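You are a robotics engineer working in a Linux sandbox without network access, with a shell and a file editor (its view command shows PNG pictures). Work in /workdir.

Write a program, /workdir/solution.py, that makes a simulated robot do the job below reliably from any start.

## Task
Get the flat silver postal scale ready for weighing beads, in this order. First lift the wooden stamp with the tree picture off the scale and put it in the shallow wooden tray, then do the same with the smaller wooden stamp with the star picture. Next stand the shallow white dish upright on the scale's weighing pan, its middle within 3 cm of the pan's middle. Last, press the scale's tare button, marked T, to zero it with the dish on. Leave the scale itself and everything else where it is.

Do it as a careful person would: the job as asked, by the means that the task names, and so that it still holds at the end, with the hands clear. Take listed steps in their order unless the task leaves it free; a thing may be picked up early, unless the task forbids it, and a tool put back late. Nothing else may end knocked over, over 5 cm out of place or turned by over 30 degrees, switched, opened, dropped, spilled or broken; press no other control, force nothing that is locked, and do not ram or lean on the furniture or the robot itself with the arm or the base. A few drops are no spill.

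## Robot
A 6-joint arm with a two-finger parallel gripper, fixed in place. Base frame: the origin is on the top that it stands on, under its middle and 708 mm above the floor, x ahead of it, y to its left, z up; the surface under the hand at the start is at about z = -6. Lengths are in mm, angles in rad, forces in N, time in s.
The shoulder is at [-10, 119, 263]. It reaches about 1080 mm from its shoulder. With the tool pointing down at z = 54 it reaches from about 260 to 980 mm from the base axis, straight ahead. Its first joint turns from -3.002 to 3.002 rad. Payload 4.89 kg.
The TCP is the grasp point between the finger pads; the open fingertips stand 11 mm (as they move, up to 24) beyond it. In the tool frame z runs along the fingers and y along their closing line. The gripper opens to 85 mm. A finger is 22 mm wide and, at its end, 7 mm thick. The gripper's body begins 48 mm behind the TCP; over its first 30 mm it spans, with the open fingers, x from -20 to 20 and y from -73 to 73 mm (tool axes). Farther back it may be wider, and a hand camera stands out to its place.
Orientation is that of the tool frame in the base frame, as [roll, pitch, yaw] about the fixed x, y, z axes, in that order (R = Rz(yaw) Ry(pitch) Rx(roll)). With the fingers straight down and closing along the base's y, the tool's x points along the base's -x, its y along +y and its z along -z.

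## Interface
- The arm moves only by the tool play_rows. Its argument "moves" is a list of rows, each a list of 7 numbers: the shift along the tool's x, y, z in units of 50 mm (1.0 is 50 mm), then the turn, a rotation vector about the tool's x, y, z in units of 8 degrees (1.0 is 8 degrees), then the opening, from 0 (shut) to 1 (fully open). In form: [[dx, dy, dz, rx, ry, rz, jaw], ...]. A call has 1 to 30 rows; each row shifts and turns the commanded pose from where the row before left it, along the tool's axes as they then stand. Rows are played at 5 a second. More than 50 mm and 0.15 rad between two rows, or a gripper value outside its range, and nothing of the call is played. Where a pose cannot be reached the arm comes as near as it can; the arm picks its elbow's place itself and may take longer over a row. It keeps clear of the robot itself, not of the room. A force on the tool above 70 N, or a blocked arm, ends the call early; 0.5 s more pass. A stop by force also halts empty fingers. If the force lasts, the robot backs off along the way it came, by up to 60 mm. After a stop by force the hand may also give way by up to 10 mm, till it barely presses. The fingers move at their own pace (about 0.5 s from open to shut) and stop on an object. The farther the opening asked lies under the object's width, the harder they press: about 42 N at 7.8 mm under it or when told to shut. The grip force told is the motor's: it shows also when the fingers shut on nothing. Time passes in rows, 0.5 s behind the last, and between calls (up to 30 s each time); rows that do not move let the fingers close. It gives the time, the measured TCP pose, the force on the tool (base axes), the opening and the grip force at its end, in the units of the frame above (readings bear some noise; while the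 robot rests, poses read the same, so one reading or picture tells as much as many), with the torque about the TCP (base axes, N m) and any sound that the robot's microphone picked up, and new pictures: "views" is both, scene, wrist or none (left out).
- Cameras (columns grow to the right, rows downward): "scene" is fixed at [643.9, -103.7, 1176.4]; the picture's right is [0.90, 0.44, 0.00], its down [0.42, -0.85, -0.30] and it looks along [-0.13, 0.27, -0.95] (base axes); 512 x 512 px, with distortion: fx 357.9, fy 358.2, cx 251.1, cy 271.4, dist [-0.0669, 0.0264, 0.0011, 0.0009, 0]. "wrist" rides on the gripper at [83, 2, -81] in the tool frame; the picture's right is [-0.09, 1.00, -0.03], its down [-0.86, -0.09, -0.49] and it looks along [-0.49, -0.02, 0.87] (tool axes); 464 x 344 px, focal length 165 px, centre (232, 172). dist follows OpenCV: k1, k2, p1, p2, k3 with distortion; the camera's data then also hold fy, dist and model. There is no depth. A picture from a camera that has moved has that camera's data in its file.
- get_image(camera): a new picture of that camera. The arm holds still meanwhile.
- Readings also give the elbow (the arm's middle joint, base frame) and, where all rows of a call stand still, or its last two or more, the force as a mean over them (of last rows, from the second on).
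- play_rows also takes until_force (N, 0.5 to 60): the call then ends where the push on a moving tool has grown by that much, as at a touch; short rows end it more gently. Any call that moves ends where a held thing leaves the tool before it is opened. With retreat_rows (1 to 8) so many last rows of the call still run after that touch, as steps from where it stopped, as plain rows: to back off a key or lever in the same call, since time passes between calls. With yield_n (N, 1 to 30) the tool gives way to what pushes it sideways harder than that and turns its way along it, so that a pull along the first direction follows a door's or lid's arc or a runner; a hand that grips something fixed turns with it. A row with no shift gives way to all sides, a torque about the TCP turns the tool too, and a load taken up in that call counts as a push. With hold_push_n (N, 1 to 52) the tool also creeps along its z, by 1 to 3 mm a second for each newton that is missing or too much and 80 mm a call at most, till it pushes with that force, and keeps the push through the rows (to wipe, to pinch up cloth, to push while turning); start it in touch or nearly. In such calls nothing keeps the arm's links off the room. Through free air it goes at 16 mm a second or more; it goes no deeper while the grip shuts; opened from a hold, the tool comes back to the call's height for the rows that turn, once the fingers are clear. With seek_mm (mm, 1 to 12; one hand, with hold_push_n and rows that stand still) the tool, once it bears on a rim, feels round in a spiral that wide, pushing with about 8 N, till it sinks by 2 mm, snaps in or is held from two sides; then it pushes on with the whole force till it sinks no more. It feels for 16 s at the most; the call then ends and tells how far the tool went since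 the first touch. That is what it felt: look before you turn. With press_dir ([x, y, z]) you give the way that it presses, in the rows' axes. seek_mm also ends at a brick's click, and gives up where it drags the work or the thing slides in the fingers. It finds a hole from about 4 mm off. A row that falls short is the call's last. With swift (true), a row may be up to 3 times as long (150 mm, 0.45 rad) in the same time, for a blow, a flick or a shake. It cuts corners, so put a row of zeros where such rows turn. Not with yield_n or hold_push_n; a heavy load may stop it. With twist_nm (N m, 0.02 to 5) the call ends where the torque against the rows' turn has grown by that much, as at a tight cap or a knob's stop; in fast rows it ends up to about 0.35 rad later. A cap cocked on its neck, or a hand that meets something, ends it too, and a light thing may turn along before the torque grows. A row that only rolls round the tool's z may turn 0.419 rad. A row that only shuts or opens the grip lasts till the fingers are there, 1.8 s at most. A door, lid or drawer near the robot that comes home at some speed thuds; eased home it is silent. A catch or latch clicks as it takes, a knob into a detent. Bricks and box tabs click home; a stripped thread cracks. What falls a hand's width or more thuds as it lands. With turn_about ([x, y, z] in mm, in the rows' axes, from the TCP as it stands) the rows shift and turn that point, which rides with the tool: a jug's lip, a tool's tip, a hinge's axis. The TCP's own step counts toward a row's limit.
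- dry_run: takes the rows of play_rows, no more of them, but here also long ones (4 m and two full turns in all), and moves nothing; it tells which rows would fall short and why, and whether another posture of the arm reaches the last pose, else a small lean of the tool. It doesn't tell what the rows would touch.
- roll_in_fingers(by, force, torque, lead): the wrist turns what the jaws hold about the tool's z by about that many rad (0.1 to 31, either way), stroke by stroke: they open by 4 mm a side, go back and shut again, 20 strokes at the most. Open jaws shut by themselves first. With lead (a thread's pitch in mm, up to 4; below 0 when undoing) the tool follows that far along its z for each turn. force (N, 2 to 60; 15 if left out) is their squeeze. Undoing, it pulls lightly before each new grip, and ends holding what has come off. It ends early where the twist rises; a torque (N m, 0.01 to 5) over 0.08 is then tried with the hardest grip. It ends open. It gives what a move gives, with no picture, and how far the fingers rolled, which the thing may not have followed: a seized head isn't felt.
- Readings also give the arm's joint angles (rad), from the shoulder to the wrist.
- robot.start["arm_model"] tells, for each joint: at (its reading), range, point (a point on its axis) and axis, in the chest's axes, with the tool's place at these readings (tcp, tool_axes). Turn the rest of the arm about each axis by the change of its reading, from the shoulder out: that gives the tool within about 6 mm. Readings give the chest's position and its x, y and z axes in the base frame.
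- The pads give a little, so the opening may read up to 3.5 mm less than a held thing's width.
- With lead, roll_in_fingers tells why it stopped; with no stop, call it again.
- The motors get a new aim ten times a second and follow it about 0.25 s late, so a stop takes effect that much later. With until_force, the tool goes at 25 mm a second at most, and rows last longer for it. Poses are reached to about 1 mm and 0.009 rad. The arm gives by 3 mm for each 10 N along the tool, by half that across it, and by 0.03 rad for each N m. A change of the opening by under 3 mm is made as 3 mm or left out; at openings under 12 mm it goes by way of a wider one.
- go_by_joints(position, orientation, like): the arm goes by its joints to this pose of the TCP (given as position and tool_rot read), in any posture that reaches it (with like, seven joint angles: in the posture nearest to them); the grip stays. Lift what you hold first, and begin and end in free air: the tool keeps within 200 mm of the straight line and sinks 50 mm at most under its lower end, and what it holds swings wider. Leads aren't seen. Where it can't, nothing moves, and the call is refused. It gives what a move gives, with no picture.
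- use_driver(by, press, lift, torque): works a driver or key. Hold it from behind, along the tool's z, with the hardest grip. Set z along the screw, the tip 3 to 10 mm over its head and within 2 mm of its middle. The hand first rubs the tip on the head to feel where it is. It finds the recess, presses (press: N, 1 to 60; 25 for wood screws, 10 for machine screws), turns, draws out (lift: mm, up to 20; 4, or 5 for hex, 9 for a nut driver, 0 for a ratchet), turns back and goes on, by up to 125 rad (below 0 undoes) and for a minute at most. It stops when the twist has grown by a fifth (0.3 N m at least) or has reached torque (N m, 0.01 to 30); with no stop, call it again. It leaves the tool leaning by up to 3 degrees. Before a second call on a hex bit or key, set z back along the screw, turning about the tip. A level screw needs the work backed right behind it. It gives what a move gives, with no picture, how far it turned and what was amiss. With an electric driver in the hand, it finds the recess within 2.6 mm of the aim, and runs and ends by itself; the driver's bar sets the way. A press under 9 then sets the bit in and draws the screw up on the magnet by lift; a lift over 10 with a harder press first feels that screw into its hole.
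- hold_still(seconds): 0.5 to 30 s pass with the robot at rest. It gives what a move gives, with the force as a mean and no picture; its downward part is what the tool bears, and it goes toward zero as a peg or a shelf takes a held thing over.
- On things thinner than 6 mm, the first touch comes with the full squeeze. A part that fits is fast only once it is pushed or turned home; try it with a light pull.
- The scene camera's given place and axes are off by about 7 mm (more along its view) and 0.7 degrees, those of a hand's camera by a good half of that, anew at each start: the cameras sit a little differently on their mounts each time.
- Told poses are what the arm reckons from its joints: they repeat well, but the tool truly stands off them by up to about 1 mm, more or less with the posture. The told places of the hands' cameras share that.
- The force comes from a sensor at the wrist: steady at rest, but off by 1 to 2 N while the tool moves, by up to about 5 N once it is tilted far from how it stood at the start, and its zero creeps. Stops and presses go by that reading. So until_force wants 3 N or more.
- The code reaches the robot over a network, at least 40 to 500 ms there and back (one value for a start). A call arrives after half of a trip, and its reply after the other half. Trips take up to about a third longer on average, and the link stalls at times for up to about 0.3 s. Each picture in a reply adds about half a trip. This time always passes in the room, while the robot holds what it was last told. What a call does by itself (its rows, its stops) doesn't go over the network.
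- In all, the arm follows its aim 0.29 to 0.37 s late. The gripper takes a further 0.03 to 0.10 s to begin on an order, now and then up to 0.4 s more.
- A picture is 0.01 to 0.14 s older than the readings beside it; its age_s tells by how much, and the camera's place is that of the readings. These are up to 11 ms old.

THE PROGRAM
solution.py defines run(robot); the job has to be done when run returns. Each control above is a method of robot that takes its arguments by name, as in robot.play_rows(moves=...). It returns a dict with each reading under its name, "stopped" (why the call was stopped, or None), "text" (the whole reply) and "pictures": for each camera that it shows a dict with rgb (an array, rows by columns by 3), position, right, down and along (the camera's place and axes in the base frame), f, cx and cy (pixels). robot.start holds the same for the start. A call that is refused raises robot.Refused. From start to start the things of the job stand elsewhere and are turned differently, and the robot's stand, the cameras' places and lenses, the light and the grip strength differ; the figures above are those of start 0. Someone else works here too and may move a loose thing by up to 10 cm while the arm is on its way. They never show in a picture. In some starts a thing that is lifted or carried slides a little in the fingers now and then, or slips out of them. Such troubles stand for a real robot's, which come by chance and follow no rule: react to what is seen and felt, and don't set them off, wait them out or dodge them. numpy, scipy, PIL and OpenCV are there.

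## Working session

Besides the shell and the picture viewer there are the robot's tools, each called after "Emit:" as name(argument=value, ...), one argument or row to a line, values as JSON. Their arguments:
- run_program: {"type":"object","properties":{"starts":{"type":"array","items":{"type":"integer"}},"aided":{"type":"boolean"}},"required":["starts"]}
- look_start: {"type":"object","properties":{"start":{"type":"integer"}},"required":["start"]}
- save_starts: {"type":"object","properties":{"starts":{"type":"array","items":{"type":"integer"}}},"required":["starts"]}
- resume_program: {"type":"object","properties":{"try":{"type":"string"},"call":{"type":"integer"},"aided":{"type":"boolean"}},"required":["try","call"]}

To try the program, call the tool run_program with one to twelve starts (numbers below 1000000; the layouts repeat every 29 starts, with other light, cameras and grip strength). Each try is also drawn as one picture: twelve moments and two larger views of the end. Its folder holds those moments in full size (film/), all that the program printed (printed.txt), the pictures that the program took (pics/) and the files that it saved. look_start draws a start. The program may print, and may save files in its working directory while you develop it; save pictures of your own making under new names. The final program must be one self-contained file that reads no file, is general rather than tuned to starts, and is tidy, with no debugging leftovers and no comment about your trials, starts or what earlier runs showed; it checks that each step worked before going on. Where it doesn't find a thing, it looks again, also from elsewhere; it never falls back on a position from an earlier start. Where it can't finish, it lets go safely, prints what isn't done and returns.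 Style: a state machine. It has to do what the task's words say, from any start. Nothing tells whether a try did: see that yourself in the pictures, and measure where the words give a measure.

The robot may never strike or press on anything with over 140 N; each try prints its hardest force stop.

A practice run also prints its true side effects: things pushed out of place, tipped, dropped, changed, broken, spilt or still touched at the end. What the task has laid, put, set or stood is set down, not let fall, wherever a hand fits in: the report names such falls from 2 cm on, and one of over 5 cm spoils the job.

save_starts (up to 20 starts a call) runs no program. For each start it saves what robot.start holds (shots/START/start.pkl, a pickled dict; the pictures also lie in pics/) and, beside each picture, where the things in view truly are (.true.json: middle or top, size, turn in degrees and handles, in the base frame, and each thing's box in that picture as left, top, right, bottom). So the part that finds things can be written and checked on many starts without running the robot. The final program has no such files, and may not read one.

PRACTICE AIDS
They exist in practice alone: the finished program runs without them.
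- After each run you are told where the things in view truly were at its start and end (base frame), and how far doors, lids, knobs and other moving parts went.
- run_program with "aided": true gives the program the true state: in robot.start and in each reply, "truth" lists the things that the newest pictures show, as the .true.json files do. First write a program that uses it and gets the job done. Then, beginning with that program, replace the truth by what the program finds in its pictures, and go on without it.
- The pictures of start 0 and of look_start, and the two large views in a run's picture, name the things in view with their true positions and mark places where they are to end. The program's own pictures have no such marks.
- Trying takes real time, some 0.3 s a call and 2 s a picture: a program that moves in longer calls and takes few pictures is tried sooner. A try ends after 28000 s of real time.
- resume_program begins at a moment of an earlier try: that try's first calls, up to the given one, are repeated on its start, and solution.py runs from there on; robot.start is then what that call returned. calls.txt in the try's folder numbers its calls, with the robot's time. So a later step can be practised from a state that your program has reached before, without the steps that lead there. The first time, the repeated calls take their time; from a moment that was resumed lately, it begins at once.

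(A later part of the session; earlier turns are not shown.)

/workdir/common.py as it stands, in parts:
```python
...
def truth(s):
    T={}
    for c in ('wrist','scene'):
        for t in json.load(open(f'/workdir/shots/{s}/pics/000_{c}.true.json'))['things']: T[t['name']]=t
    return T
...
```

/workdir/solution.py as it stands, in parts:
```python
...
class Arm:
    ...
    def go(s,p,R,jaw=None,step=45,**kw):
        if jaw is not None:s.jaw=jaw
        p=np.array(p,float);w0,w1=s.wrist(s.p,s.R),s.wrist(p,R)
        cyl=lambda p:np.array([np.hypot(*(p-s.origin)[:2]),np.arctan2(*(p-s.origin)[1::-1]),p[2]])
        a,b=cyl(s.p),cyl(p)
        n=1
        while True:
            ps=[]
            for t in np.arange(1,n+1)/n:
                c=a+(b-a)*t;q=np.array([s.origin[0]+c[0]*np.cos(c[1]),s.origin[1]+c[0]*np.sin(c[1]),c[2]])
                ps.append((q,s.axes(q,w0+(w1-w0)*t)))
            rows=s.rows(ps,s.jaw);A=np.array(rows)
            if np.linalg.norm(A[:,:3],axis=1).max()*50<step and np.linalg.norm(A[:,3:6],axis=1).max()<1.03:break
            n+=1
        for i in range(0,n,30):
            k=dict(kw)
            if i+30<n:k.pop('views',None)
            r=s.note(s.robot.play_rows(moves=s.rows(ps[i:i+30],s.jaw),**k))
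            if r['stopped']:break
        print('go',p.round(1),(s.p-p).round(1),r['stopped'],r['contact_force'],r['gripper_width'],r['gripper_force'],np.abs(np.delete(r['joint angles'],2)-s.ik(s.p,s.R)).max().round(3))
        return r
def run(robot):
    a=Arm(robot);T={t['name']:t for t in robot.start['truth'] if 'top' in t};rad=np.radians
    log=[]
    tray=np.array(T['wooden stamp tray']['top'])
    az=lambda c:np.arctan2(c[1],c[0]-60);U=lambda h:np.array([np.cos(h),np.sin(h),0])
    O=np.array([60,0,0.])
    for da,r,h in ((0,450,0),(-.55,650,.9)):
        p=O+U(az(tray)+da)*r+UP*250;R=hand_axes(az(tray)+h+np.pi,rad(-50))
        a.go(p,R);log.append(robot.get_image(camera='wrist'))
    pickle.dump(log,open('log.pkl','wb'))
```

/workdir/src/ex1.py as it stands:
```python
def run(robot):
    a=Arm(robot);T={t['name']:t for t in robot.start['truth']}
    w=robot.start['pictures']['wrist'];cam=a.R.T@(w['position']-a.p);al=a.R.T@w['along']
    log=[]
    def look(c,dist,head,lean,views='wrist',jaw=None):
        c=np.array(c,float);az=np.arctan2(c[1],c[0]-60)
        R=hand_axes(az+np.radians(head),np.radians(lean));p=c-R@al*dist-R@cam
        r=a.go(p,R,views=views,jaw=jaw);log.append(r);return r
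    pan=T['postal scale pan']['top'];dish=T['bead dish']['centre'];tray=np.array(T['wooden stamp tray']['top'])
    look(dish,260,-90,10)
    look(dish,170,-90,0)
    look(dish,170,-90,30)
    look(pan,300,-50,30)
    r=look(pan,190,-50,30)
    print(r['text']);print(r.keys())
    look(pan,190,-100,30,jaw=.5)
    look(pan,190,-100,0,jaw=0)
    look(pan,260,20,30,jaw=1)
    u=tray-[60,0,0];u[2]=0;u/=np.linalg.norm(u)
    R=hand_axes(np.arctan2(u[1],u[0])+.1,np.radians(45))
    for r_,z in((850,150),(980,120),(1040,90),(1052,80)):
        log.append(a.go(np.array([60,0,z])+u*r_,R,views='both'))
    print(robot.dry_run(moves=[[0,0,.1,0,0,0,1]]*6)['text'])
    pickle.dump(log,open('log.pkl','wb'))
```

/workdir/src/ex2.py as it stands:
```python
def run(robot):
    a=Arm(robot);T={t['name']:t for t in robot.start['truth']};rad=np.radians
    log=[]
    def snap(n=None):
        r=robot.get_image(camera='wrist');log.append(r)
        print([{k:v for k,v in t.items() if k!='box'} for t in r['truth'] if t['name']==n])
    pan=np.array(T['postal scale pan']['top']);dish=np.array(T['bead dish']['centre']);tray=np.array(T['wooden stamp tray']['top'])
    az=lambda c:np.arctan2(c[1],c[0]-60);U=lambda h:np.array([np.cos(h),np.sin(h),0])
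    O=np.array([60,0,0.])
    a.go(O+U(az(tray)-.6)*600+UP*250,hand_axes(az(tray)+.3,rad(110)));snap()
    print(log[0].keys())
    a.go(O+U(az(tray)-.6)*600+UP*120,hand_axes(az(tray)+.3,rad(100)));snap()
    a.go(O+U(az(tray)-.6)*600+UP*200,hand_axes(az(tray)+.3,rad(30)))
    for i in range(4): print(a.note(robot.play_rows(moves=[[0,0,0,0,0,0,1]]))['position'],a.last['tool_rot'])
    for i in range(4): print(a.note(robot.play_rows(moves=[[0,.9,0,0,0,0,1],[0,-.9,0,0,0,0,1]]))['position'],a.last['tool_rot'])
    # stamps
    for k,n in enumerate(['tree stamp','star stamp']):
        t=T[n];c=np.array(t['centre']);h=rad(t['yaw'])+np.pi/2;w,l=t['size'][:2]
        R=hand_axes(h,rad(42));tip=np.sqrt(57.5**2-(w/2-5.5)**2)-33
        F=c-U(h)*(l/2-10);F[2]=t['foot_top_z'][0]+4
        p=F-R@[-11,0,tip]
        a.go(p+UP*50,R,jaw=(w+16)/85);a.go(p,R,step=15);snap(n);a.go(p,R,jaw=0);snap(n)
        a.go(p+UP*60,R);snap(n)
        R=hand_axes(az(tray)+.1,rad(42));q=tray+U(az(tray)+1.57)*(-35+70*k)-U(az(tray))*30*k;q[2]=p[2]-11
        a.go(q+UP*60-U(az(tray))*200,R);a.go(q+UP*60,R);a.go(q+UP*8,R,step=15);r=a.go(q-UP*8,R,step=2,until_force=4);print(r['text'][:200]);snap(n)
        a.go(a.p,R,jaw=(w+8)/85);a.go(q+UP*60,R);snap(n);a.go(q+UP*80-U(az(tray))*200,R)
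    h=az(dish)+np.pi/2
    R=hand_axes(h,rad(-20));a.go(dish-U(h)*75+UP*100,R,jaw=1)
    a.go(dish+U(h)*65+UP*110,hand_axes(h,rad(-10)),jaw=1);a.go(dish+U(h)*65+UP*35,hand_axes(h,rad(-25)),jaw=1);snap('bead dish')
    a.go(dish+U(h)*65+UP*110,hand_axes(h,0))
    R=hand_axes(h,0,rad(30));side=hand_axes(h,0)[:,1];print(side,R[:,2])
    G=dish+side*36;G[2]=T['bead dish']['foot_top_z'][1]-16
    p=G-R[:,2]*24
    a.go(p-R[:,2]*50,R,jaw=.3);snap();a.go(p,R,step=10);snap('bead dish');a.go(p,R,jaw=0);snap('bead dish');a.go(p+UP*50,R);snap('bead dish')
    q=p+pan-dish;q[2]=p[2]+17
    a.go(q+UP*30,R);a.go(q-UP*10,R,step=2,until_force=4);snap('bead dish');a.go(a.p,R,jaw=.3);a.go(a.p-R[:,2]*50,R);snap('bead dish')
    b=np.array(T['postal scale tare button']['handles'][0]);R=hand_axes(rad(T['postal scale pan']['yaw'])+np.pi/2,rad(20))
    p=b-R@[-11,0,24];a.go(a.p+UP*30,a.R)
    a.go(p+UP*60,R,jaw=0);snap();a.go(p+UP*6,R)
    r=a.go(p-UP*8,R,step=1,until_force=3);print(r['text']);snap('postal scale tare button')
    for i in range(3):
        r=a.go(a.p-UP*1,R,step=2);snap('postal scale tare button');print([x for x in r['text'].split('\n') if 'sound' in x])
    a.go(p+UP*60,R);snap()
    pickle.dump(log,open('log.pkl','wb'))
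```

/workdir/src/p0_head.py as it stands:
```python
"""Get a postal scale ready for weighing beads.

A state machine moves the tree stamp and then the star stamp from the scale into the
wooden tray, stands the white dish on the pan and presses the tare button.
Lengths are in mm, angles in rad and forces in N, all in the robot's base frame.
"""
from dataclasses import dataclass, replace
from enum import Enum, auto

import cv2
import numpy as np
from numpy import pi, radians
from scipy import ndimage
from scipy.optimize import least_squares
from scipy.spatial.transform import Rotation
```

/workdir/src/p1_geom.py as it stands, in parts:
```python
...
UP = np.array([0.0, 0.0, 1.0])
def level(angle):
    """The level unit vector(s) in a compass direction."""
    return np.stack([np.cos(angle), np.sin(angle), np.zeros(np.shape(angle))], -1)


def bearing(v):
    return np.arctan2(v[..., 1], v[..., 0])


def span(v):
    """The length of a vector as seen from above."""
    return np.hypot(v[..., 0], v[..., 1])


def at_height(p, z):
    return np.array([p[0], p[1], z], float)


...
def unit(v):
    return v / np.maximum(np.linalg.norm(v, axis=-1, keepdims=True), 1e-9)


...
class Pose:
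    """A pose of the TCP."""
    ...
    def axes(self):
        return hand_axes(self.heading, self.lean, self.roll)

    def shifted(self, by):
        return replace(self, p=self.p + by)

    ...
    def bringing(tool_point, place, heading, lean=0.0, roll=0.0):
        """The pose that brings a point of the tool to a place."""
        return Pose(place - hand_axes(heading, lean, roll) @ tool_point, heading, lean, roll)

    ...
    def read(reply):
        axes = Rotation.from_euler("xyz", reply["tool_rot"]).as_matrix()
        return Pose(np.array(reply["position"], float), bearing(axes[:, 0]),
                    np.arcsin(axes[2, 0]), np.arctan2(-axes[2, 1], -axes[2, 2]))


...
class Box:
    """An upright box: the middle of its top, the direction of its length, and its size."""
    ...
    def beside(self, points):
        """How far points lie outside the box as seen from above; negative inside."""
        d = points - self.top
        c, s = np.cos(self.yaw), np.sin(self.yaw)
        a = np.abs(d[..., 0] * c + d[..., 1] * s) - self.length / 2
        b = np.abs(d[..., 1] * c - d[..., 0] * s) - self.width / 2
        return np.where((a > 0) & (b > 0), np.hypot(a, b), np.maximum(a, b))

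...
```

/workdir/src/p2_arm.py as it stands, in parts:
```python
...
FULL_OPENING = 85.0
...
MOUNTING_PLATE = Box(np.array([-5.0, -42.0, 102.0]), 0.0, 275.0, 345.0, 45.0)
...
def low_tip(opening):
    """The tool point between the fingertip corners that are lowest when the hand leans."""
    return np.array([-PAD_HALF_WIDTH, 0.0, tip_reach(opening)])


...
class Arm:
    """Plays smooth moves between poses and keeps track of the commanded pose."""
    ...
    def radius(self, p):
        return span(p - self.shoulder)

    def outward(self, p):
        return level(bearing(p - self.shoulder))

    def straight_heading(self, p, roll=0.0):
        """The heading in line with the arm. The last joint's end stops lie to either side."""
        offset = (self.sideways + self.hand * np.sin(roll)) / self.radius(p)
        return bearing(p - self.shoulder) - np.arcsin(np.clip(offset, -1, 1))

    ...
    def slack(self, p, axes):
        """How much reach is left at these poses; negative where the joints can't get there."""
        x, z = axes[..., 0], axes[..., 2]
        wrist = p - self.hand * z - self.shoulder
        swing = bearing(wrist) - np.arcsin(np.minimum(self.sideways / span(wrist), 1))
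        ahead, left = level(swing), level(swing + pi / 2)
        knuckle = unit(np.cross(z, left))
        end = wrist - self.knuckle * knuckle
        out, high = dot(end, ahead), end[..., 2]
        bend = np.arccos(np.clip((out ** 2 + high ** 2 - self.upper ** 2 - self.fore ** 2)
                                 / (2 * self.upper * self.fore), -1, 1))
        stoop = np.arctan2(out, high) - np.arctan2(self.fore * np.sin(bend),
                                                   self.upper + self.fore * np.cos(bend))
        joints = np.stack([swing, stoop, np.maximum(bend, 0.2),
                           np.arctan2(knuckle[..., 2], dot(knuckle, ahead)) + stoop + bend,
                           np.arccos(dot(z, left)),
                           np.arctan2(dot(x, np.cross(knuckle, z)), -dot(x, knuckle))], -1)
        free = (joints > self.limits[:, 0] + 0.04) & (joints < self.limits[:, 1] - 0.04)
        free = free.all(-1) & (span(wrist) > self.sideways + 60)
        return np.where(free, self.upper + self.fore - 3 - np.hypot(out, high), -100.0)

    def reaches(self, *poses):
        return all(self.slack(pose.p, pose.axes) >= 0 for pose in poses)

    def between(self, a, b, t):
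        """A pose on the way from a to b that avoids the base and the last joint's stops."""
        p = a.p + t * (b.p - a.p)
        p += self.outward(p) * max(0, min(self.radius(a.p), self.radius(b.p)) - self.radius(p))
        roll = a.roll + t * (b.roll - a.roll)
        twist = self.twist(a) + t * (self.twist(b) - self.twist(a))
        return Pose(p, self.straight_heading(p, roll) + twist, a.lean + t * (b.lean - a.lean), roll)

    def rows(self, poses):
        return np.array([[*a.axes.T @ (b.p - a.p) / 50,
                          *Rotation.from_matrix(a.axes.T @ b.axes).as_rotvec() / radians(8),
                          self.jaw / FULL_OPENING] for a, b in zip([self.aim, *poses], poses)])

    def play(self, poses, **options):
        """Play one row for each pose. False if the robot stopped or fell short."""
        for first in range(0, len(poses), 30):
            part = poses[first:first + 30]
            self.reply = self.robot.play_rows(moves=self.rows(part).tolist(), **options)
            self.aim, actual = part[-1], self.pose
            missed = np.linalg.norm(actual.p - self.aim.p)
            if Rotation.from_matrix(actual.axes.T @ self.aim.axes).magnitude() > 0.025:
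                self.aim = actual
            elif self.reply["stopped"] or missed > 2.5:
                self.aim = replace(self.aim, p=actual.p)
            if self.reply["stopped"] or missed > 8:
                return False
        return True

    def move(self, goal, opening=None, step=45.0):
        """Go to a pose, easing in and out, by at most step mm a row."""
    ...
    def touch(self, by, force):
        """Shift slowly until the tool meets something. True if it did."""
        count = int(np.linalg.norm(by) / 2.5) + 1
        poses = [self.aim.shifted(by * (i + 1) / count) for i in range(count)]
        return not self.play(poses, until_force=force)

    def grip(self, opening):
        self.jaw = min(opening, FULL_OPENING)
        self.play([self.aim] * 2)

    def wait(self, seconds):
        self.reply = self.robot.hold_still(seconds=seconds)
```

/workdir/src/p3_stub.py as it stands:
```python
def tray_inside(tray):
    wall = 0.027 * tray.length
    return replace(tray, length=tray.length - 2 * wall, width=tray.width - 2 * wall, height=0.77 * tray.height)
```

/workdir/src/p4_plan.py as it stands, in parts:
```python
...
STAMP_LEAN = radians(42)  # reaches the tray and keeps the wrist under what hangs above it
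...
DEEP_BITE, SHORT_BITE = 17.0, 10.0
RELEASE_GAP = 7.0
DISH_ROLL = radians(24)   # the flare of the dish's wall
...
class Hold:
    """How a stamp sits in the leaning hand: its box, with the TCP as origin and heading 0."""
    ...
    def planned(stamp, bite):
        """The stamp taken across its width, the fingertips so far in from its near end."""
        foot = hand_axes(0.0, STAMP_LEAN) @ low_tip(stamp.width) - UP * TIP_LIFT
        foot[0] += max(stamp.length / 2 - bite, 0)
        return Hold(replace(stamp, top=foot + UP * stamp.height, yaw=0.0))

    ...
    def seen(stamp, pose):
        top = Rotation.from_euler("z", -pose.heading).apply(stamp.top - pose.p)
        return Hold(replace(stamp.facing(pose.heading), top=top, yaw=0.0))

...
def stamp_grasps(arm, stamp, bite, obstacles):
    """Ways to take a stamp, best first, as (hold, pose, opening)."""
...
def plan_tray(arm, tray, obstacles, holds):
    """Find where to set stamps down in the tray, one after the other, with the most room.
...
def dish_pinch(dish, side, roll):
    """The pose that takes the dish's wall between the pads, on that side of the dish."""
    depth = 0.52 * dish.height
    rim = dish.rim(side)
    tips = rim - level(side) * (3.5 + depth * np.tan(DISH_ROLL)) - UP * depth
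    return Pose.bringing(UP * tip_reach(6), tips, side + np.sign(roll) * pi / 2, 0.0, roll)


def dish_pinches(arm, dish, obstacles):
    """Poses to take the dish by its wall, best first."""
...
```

```bash
cd /workdir; cat > src/p5_job.py <<'E'
# --------------------------------------------------------------------------- the job

HOVER = 45.0
TRAY_TWIST = 0.3


class State(Enum):
    FIND_SCALE = auto()
    FIND_TRAY = auto()
    PICK_STAMP = auto()
    PLACE_STAMP = auto()
    CHECK_STAMP = auto()
    FIND_DISH = auto()
    PICK_DISH = auto()
    PLACE_DISH = auto()
    CHECK_DISH = auto()
    PRESS_TARE = auto()
    CHECK_ZERO = auto()
    DONE = auto()


class Stuck(Exception):
    """The job can't go on."""


class Job:
    def __init__(self, robot):
        self.robot = robot
        self.arm = Arm(robot)
        self.to_move = ["tree", "star"]
        self.stamps = {}

    def viewpoint(self, target, distance, twist, lean):
        lean = radians(lean)
        sight = Rotation.from_euler("y", radians(15)).apply(self.cam_along)
        heading = self.arm.straight_heading(target) + radians(twist)
        return Pose.bringing(self.cam + sight * distance, target, heading, lean)

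    def look_from(self, pose):
        self.go(pose, FULL_OPENING)
        return self.look()

    def look(self, camera='wrist'):
        return self.robot.get_image(camera=camera)

    def before_tray(self, tray, back, height, lean=STAMP_LEAN):
        p = at_height(tray - self.arm.outward(tray) * back, self.table + height)
        return Pose(p, self.arm.straight_heading(p) + TRAY_TWIST, lean)

    def go(self, goal, opening=None):
        arm = self.arm
        if not arm.reaches(goal): print('UNREACHABLE', goal)
        ok = arm.move(goal, opening)
        if not ok: print('STOP', arm.reply['stopped'], arm.pose.p, goal.p, arm.opening, arm.reply.get('heard'))
        return ok

    def T(self, name, key='centre'):
        return self.robot.truth[name, key]

    def box(self, name):
        t = self.T(name)
        return Box(at_height(t['centre'], t['foot_top_z'][1]), radians(t['yaw']), *t['size'])

    def find_scale(self):
        w = self.robot.start['pictures']['wrist']; pose = self.arm.pose
        self.cam, self.cam_along = pose.axes.T @ (w['position'] - pose.p), pose.axes.T @ w['along']
        if ('postal scale pan', 'top') not in self.robot.truth:
            self.look_from(Pose(np.array([400., -100, 300]), pi, .2)); self.look('scene')
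        t = self.T('postal scale pan', 'top'); pan = np.array(t['top']); self.k = t['size'][0] / 135
        self.table = pan[2] - 17 * self.k
        c = pan - level(radians(t['yaw'] + 90)) * 17
        for twist, lean in ((180, 0), (100, 25), (20, 35)):
            self.look_from(self.viewpoint(c, 250, twist, lean))
        return State.FIND_TRAY

    def find_tray(self):
        t = self.T('wooden stamp tray', 'top'); c = np.array(t['top']); k = self.k
        self.look_from(self.before_tray(c, 290, 150, radians(50)))
        self.look_from(self.before_tray(c, 150, 100, radians(55)))
        self.tray = Box(c + UP * 20 * k, radians(t['yaw']), 277 * k, 185 * k, 26 * k)
        self.in_tray = [self.box('snowflake stamp')]
        self.gate = self.before_tray(c, 290, 92)
        self.go(self.gate)
        return State.PICK_STAMP

    def pick_stamp(self):
        arm = self.arm; name = self.to_move[0] + ' stamp'
        stamp = self.box(name)
        for _ in range(4):
            others = [self.box(n + ' stamp') for n in self.to_move[1:]]
            for bite in (DEEP_BITE, SHORT_BITE):
                hold, pose, opening = stamp_grasps(arm, stamp, bite, others)[0]
                self.later = [Hold.planned(o, bite) for o in others]
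                if plan_tray(arm, self.tray, self.in_tray, [hold] + self.later)[0] > 7: break
            if span(arm.aim.p - pose.p) > 150 and arm.twist(pose) > 2:
                self.go(Pose(pose.p + UP * HOVER, arm.straight_heading(pose.p) + 1, STAMP_LEAN))
            self.look_from(pose.shifted(UP * HOVER))
            before, stamp = stamp, self.box(name)
            if span(before.top - stamp.top) < 3: break
            print('MOVED', name, before.top, stamp.top)
        print(name, 'bite', bite, 'twist', arm.twist(pose).round(2), 'opening', opening)
        arm.move(pose.shifted(UP * 30), opening)
        if arm.touch(pose.p - arm.aim.p, 6): print('BUMP', arm.pose.p - pose.p)
        arm.grip(0)
        print('width', arm.opening, hold.box.width)
        self.hold = hold
        if not self.go(pose.shifted(UP * HOVER)): return self.dropped()
        self.look()
        return State.PLACE_STAMP

    def dropped(self):
        self.arm.wait(1); self.look(); self.look('scene')
        self.arm.grip(85); self.look()
        name = self.to_move[0] + ' stamp' if self.to_move else 'bead dish'
        print('DROPPED', self.T(name))
        if self.T(name)['tilt'] > 20: return State.DONE
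        return State.PICK_STAMP if self.to_move else State.FIND_DISH

    def place_stamp(self):
        arm = self.arm; name = self.to_move[0] + ' stamp'
        if arm.twist(arm.aim) > 2:
            p = arm.aim.p - arm.outward(arm.aim.p) * max(0, arm.radius(arm.aim.p) - 650)
            if not self.go(Pose(p, arm.straight_heading(p) + 1, STAMP_LEAN)): return self.dropped()
        if not self.go(self.gate): return self.dropped()
        for i in range(2):
            self.look()
            t = self.T('wooden stamp tray', 'top')
            if span(t['top'] - self.tray.top) > 3: print('TRAY MOVED', t, self.tray.top)
            hold = Hold.seen(self.box(name), arm.pose)
            print('in hand', (hold.box.top - self.hold.box.top).round(1), self.T(name)['tilt'])
            room, foot, heading = plan_tray(arm, self.tray, self.in_tray, [hold] + self.later)
            pose = hold.pose(foot, heading)
            if not self.go(pose.shifted(UP * 36)): return self.dropped()
        arm.touch(-UP * 44, 3.5)
        print('room', round(room, 1), 'set at', (arm.pose.p - pose.p).round(1), arm.opening)
        arm.grip(hold.box.width + RELEASE_GAP)
        arm.move(pose.shifted(UP * 36), step=20)
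        return State.CHECK_STAMP

    def check_stamp(self):
        self.look_from(self.arm.aim)
        self.look_from(self.before_tray(self.tray.top, 150, 100, radians(55)))
        name = self.to_move.pop(0) + ' stamp'; print(self.T(name))
        self.in_tray.append(self.box(name))
        self.go(self.gate)
        return State.PICK_STAMP if self.to_move else State.FIND_DISH

    def dish(self):
        t = self.T('bead dish')
        return Dish(at_height(t['centre'], t['foot_top_z'][1]), sum(t['size'][:2]) / 4, t['size'][2])

    def find_dish(self):
        self.look('scene')
        for twist, lean in ((150, 40), (180, 12)):
            self.look_from(self.viewpoint(self.dish().top, 220, twist, lean))
        return State.PICK_DISH

    def pick_dish(self):
        arm = self.arm; dish = self.dish()
        for _ in range(3):
            pose = dish_pinches(arm, dish, [MOUNTING_PLATE, self.box('postal scale')])[0]
            self.go(pose.shifted(-50 * pose.axes[:, 2]), 30); self.look()
            before, dish = dish, self.dish()
            if span(before.top - dish.top) < 3: break
            print('MOVED dish', before.top, dish.top)
        arm.move(pose.shifted(-28 * pose.axes[:, 2]))
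        if arm.touch(pose.p - arm.aim.p, 6): print('BUMP', arm.pose.p - pose.p)
        arm.grip(0)
        self.held = dish
        if not self.go(pose.shifted(UP * 10)): return self.dropped()
        out = max(0, dish.radius + 20 - MOUNTING_PLATE.beside(dish.top))
        if out and not self.go(arm.aim.shifted(unit(at_height(self.T('postal scale pan', 'top') - dish.top, 0)) * out * 1.4)): return self.dropped()
        if not self.go(arm.aim.shifted(UP * 32)): return self.dropped()
        self.look(); print('dish width', arm.opening, 'tilt', self.T('bead dish')['tilt'])
        return State.PLACE_DISH

    def place_dish(self):
        arm = self.arm
        goal = replace(self.held, top=self.T('postal scale pan', 'top') + UP * self.held.height)
        poses = [dish_pinch(goal, side, np.sign(arm.aim.roll) * DISH_ROLL) for side in np.arange(0, 2 * pi, pi / 12)]
        pose = min((p for p in poses if arm.slack(p.p, p.axes) > 30), key=lambda p: abs(arm.twist(p) - arm.twist(arm.aim)))
        if not self.go(pose.shifted(UP * 24)): return self.dropped()
        self.look()
        arm.touch(-UP * 34, 3.5)
        print('dish set at', (arm.pose.p - pose.p).round(1), arm.opening, self.T('bead dish')['tilt'])
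        arm.grip(26)
        arm.move(arm.aim.shifted(-50 * pose.axes[:, 2]), step=20)
        return State.CHECK_DISH

    def check_dish(self):
        t = self.T('postal scale pan', 'top'); pan = np.array(t['top'])
        self.mid = pan - level(radians(t['yaw'] + 90)) * 25
        self.tw = np.degrees(self.arm.twist(self.arm.aim))
        for lean in (35, 12):
            self.look_from(self.viewpoint(self.mid, 230, self.tw, lean))
        print('dish off', self.dish().top - pan, self.T('bead dish')['tilt'])
        return State.PRESS_TARE

    def press_tare(self):
        arm = self.arm
        pose = Pose.bringing(low_tip(0), np.array(self.T('postal scale tare button')['handles'][0]), arm.aim.heading, radians(15))
        self.go(pose.shifted(UP * 50), 0); self.go(pose.shifted(UP * 8))
        arm.touch(-UP * 16, 6)
        print('press', (arm.pose.p - pose.p).round(1), arm.reply.get('heard'), arm.reply['contact_force'])
        self.go(pose.shifted(UP * 50))
        return State.CHECK_ZERO

    def check_zero(self):
        self.look_from(self.viewpoint(self.mid, 210, self.tw, 15))
        return State.DONE


def run(robot):
    job = Job(robot)
    state = State.FIND_SCALE
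    for _ in range(30):
        if state is State.DONE: break
        robot.label = state.name
        state = getattr(job, state.name.lower())()
E
cat >> src/p3_stub.py <<'E'
@dataclass(frozen=True, eq=False)
class Dish:
    top: np.ndarray
    radius: float
    height: float
    def rim(self, side): return self.top + level(side) * self.radius
E
cat > src/p9_log.py <<'E'


class _Logged:
    def __init__(s, robot):
        s._r = robot; s.log = []; s.truth = {}; s.label = 'START'; s.reply = robot.start; s._note(robot.start)
    def _note(s, r):
        if 'position' in r: s.reply = r
        for t in r.get('truth') or []:
            s.truth[t['name'], 'top' if 'top' in t else 'centre'] = t
        for c, p in (r.get('pictures') or {}).items():
            s.log.append(dict(label=s.label, camera=c, pic=p, truth=dict(s.truth), fresh=[t['name'] for t in r.get('truth') or []], reply={k: v for k, v in s.reply.items() if k not in ('pictures', 'truth', 'text')}))
        return r
    def __getattr__(s, n):
        a = getattr(s._r, n)
        return a if n in ('start', 'Refused') else lambda **k: s._note(a(**k))
_run = run
def run(robot):
    import pickle
    r = _Logged(robot)
    try: _run(r)
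    finally: pickle.dump(r.log, open('log.pkl', 'wb'))
E
cp src/p5_job.py src/p5_aided.py; cd src; cat p0_head.py p1_geom.py p2_arm.py p3_stub.py p4_plan.py p5_aided.py p9_log.py > ../solution.py; df -h /workdir | tail -1; free -g | head -2
```

```text
/dev/vda        252G  1.5G   80G   2% /
               total        used        free      shared  buff/cache   available
Mem:               3           0           3           0           0           3
```

Emit:
run_program(
  starts=[18,21,3],
  aided=true,
)

```text
start 18: the program crashed; ended at 130 s after 66 calls; force stops 0; side effects: bead dish is still touched; picture: runs/008_start18/film.png
truly, at the start (base frame, mm): tree stamp middle [584.0, -350.0, 27.0], turned -42.0 degrees; wooden stamp tray top [1186.0, 21.0, 2.0], turned 41.0 degrees; star stamp middle [552.0, -440.0, 27.0], turned -112.0 degrees; bead dish middle [240.0, -280.0, 12.0], turned -169.0 degrees; postal scale pan top [582.0, -386.0, 15.0], turned -48.0 degrees; large cellophane bag middle [493.0, 111.0, 16.0]; white wrapping paper middle [462.0, 116.0, 18.0]; paper gift bag middle [474.0, 125.0, 10.0]; glass craft board middle [601.0, 200.0, -1.0], turned -40.0 degrees; humbug stamp middle [690.0, 50.0, 12.0], turned -152.0 degrees; gingerbread stamp middle [757.0, 112.0, 40.0], turned -140.0 degrees; holly stamp middle [743.0, 112.0, 15.0], turned -100.0 degrees; joy stamp middle [706.0, -5.0, 15.0], turned -102.0 degrees; small cellophane bag middle [797.0, 113.0, 13.0]; bauble stamp middle [818.0, 138.0, 15.0], turned -48.0 degrees; mailing box front flap middle [792.0, 362.0, 103.0], turned to 116.0 degrees (shut 0.0, open 116.0)
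truly, at the end (base frame, mm): tree stamp middle [1136.0, 23.0, 15.0], turned -73.0 degrees; wooden stamp tray top [1186.0, 21.0, 2.0], turned 41.0 degrees; star stamp middle [1127.0, -66.0, 15.0], turned -86.0 degrees; bead dish middle [239.0, -279.0, 56.0], turned -169.0 degrees; postal scale pan top [582.0, -386.0, 15.0], turned -48.0 degrees; postal scale middle [568.0, -399.0, 5.0], turned -48.0 degrees
truly, parts that move: mailing box front flap turns from 0 (shut) to 116 (open) degrees: 116 at the start, 116 to 116 on the way, 116 at the end; postal scale tare button slides from 0 (shut) to 2 (open) mm: -0 at the start, -0 to -0 on the way, -0 at the end; mailing box right flap turns from 0 (shut) to 106 (open) degrees: 106 at the start, 106 to 106 on the way, 106 at the end; video light switch turns from -12 (shut) to 12 (open) degrees: 12 at the start, 12 to 12 on the way, 12 at the end
MOVED tree stamp [ 584. -350.   40.] [ 635. -385.   40.]
tree stamp bite 10.0 twist 1.66 opening 77.0
width 60.8 61.0
in hand [ 1.2  0.3 -0.5] 0
in hand [ 1.  -0.4 -1. ] 0
room 3.4 set at [0.7 0.6 0.6] 60.8
{'name': 'tree stamp', 'centre': [1136.0, 23.0, 15.0], 'size': [61.0, 68.0, 25.0], 'yaw': -73.0, 'tilt': 0, 'foot_top_z': [2.0, 27.0]}
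star stamp bite 10.0 twist 0.56 opening 57.0
width 40.3 41.0
in hand [ 0.1 -0.2 -1.5] 0
in hand [ 0.7  0.3 -1.5] 0
room 6.7 set at [ 0.5 -1.   0.6] 40.3
{'name': 'star stamp', 'centre': [1127.0, -66.0, 15.0], 'size': [41.0, 41.0, 25.0], 'yaw': -86.0, 'tilt': 0, 'foot_top_z': [2.0, 27.0]}
dish width 6.5 tilt 2
Traceback (most recent call last):
  File "solution.py", line 669, in run
    try: _run(r)
         ~~~~^^^
  File "solution.py", line 649, in run
    state = getattr(job, state.name.lower())()
  File "solution.py", line 609, in place_dish
    goal = replace(self.held, top=self.T('postal scale pan', 'top') + UP * self.held.height)
                                  ~~~~~~~~~~~~~~~~~~~~~~~~~~~~~~~~~~^~~~~~~~~~~~~~~~~~~~~~~
TypeError: unsupported operand type(s) for +: 'dict' and 'float'

start 21: the program crashed; ended at 106 s after 62 calls; force stops 0; side effects: bead dish is still touched; picture: runs/008_start21/film.png
truly, at the start (base frame, mm): tree stamp middle [475.0, -407.0, 20.0], turned 98.0 degrees; wooden stamp tray top [1066.0, -136.0, -3.0], turned 140.0 degrees; star stamp middle [559.0, -473.0, 20.0], turned -129.0 degrees; bead dish middle [154.0, -196.0, 6.0], turned 96.0 degrees; postal scale pan top [529.0, -426.0, 9.0], turned -60.0 degrees; postal scale tare button middle [468.0, -523.0, 10.0], slid to -0.0 (shut 0.0, open 2.0); white wrapping paper middle [435.0, 38.0, 11.0]; large cellophane bag middle [463.0, 32.0, 10.0]; paper gift bag middle [446.0, 46.0, 4.0]; joy stamp middle [650.0, -85.0, 8.0], turned -105.0 degrees; humbug stamp middle [639.0, -34.0, 6.0], turned -155.0 degrees; postal scale middle [514.0, -435.0, 0.0], turned -60.0 degrees; glass craft board middle [566.0, 107.0, -6.0], turned -43.0 degrees;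 gingerbread stamp middle [703.0, 18.0, 32.0], turned -143.0 degrees; holly stamp middle [690.0, 19.0, 9.0], turned -103.0 degrees; brown chipboard tag middle [726.0, -271.0, -8.0], turned -52.0 degrees
truly, at the end (base frame, mm): tree stamp middle [1093.0, -131.0, 8.0], turned 93.0 degrees; wooden stamp tray top [1066.0, -136.0, -3.0], turned 140.0 degrees; star stamp middle [1004.0, -91.0, 8.0], turned -87.0 degrees; bead dish middle [153.0, -196.0, 18.0], turned 96.0 degrees; postal scale pan top [529.0, -426.0, 9.0], turned -60.0 degrees; postal scale tare button middle [468.0, -523.0, 10.0], slid to -0.0 (shut 0.0, open 2.0); white wrapping paper middle [435.0, 38.0, 11.0]; paper gift bag middle [446.0, 46.0, 4.0]; large cellophane bag middle [463.0, 32.0, 10.0]; postal scale middle [514.0, -435.0, 0.0], turned -60.0 degrees
truly, parts that move: postal scale tare button slides from 0 (shut) to 2 (open) mm: -0 at the start, -0 to -0 on the way, -0 at the end; video light switch turns from -12 (shut) to 12 (open) degrees: 12 at the start, 12 to 12 on the way, 12 at the end; mailing box right flap turns from 0 (shut) to 106 (open) degrees: 106 at the start, 106 to 106 on the way, 106 at the end
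tree stamp bite 17.0 twist 1.18 opening 71.0
width 55.2 55.0
in hand [ 0.6  0.4 -0.6] 0
in hand [-0.2  0.1 -0.9] 0
room 20.0 set at [0.4 1.3 0.4] 55.2
{'name': 'tree stamp', 'centre': [1093.0, -131.0, 8.0], 'size': [55.0, 62.0, 23.0], 'yaw': 93.0, 'tilt': 0, 'foot_top_z': [-3.0, 20.0]}
star stamp bite 17.0 twist 0.28 opening 53.0
width 36.9 37.0
in hand [-0.7 -0.3 -1.6] 0
in hand [-0.8 -0.2 -0.9] 0
room 20.0 set at [ 1.2 -0.8  0.5] 36.9
{'name': 'star stamp', 'centre': [1004.0, -91.0, 8.0], 'size': [37.0, 37.0, 23.0], 'yaw': -87.0, 'tilt': 0, 'foot_top_z': [-3.0, 20.0]}
STOP None [ 147.2 -289.1   96.6] [  81.68855667 -301.37110971   96.90081701] 85.2 None
STOP None [ 196.6 -226.4  101.5] [ 221.60267779 -196.           73.8894639 ] 30.0 None
Traceback (most recent call last):
  File "solution.py", line 669, in run
    try: _run(r)
         ~~~~^^^
  File "solution.py", line 649, in run
    state = getattr(job, state.name.lower())()
  File "solution.py", line 602, in pick_dish
    if out and not self.go(arm.aim.shifted(unit(at_height(self.T('postal scale pan', 'top') - dish.top, 0)) * out * 1.4)): return self.dropped()
                                                          ~~~~~~~~~~~~~~~~~~~~~~~~~~~~~~~~~~^~~~~~~~~~
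TypeError: unsupported operand type(s) for -: 'dict' and 'float'

start 3: the program crashed; ended at 17 s after 10 calls; force stops 0; side effects: none; picture: runs/008_start3/film.png
truly, at the start (base frame, mm): tree stamp middle [536.0, -258.0, 22.0], turned -49.0 degrees; wooden stamp tray top [977.0, 56.0, 0.0], turned -134.0 degrees; star stamp middle [490.0, -359.0, 22.0], turned -76.0 degrees; bead dish middle [301.0, -227.0, 9.0], turned -24.0 degrees; postal scale pan top [490.0, -299.0, 11.0], turned -45.0 degrees; postal scale tare button middle [457.0, -403.0, 12.0], slid to -0.0 (shut 0.0, open 2.0); postal scale middle [478.0, -311.0, 2.0], turned -45.0 degrees
truly, at the end (base frame, mm): tree stamp middle [536.0, -258.0, 22.0], turned -49.0 degrees; wooden stamp tray top [977.0, 56.0, 0.0], turned -134.0 degrees; star stamp middle [490.0, -359.0, 22.0], turned -76.0 degrees; bead dish middle [301.0, -227.0, 9.0], turned -24.0 degrees; postal scale pan top [490.0, -299.0, 11.0], turned -45.0 degrees; postal scale tare button middle [457.0, -403.0, 12.0], slid to -0.0 (shut 0.0, open 2.0); red ink pad lid middle [760.0, -88.0, 8.0], turned -55.0 degrees; red ink pad middle [760.0, -88.0, 1.0], turned -55.0 degrees; bauble stamp middle [700.0, 140.0, 11.0], turned -48.0 degrees; wooden stamp tray middle [977.0, 56.0, 7.0], turned -134.0 degrees; small cellophane bag middle [681.0, 119.0, 9.0]; gingerbread stamp middle [647.0, 117.0, 33.0], turned -140.0 degrees; water mug middle [914.0, 235.0, 38.0], turned -67.0 degrees; mailing box right flap middle [842.0, 286.0, 84.0], turned to 106.0 degrees (shut 0.0, open 106.0); green ink pad lid middle [898.0, -167.0, 8.0], turned -27.0 degrees; green ink pad middle [898.0, -167.0, 1.0], turned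 -27.0 degrees
truly, parts that move: postal scale tare button slides from 0 (shut) to 2 (open) mm: -0 at the start, -0 to -0 on the way, -0 at the end; mailing box right flap turns from 0 (shut) to 106 (open) degrees: 106 at the start, 106 to 106 on the way, 106 at the end
STOP None [ 375.6 -257.9  132.1] [ 373.47010157 -250.12615274  130.86971027] 85.3 None
Traceback (most recent call last):
  File "solution.py", line 669, in run
    try: _run(r)
         ~~~~^^^
  File "solution.py", line 649, in run
    state = getattr(job, state.name.lower())()
  File "solution.py", line 511, in find_tray
    self.in_tray = [self.box('snowflake stamp')]
                    ~~~~~~~~^^^^^^^^^^^^^^^^^^^
  File "solution.py", line 491, in box
    t = self.T(name)
  File "solution.py", line 488, in T
    return self.robot.truth[name, key]
           ~~~~~~~~~~~~~~~~^^^^^^^^^^^
KeyError: ('snowflake stamp', 'centre')
```

```bash
cd /workdir; python3 - <<'E'
import re
s=open('src/p2_arm.py').read()
s=s.replace("free = free.all(-1) & (span(wrist) > self.sideways + 60)","free = free.all(-1) & (out > 200)")
s=s.replace('''    def play(self, poses''','''    def can_go(self, *goals):
        """Whether the robot gets to these poses in turn without being in its own way."""
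        if not self.reaches(*goals):
            return False
        poses = [self.between(a, b, t) for a, b in zip([self.aim, *goals], goals)
                 for t in np.linspace(0.1, 1, 10)]
        return "would fall short" not in self.robot.dry_run(moves=self.rows(poses).tolist())["text"]

    def play(self, poses''')
open('src/p2_arm.py','w').write(s)
s=open('src/p5_aided.py').read()
s=s.replace("self.T('postal scale pan', 'top') + UP","self.T('postal scale pan', 'top')['top'] + UP").replace("self.T('postal scale pan', 'top') - dish","self.T('postal scale pan', 'top')['top'] - dish")
s=s.replace("""        heading = self.arm.straight_heading(target) + radians(twist)
        return Pose.bringing(self.cam + sight * distance, target, heading, lean)
""","""        for d in (0, 20, -20, 40, -40, 70, -70, 110, -110, 150):
            heading = bearing(self.arm.outward(target)) + radians(twist + d)
            pose = Pose.bringing(self.cam + sight * distance, target, heading, lean)
            if self.arm.can_go(pose): return pose
            print('no view', twist, d, self.arm.reaches(pose))
""")
s=s.replace("((180, 0), (100, 25), (20, 35))","((165, 0), (90, 25), (10, 35))").replace("((150, 40), (180, 12))","((170, 40), (180, 12))")
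s=s.replace("self.tw = np.degrees(self.arm.twist(self.arm.aim))","self.tw = np.degrees(self.arm.aim.heading - bearing(self.arm.outward(pan)))")
s=s.replace("[self.box('snowflake stamp')]","[Box(c+level(self.tray.yaw)*-91.8*k+level(self.tray.yaw+pi/2)*46.9*k+UP*22*k,self.tray.yaw-.12,47*k,47*k,22*k)]")
s=s.replace("pose = dish_pinches(arm, dish, [MOUNTING_PLATE, self.box('postal scale')])[0]","pose = next(p for p in dish_pinches(arm, dish, [MOUNTING_PLATE, self.box('postal scale')]) if arm.can_go(p.shifted(-50 * p.axes[:, 2]), p) or print('no pinch'))")
s=s.replace("; print(self.T(name))","").replace("""            print('in hand', (hold.box.top - self.hold.box.top).round(1), self.T(name)['tilt'])""","""            if np.linalg.norm(hold.box.top - self.hold.box.top) > 2.5 or self.T(name)['tilt'] > 1: print('in hand', (hold.box.top - self.hold.box.top).round(1), self.T(name)['tilt'])""")
s=s.replace("        print('width', arm.opening, hold.box.width)\n","")
open('src/p5_aided.py','w').write(s)
E
cd src; cat p0_head.py p1_geom.py p2_arm.py p3_stub.py p4_plan.py p5_aided.py p9_log.py > ../solution.py
```

```text
(no output)
```

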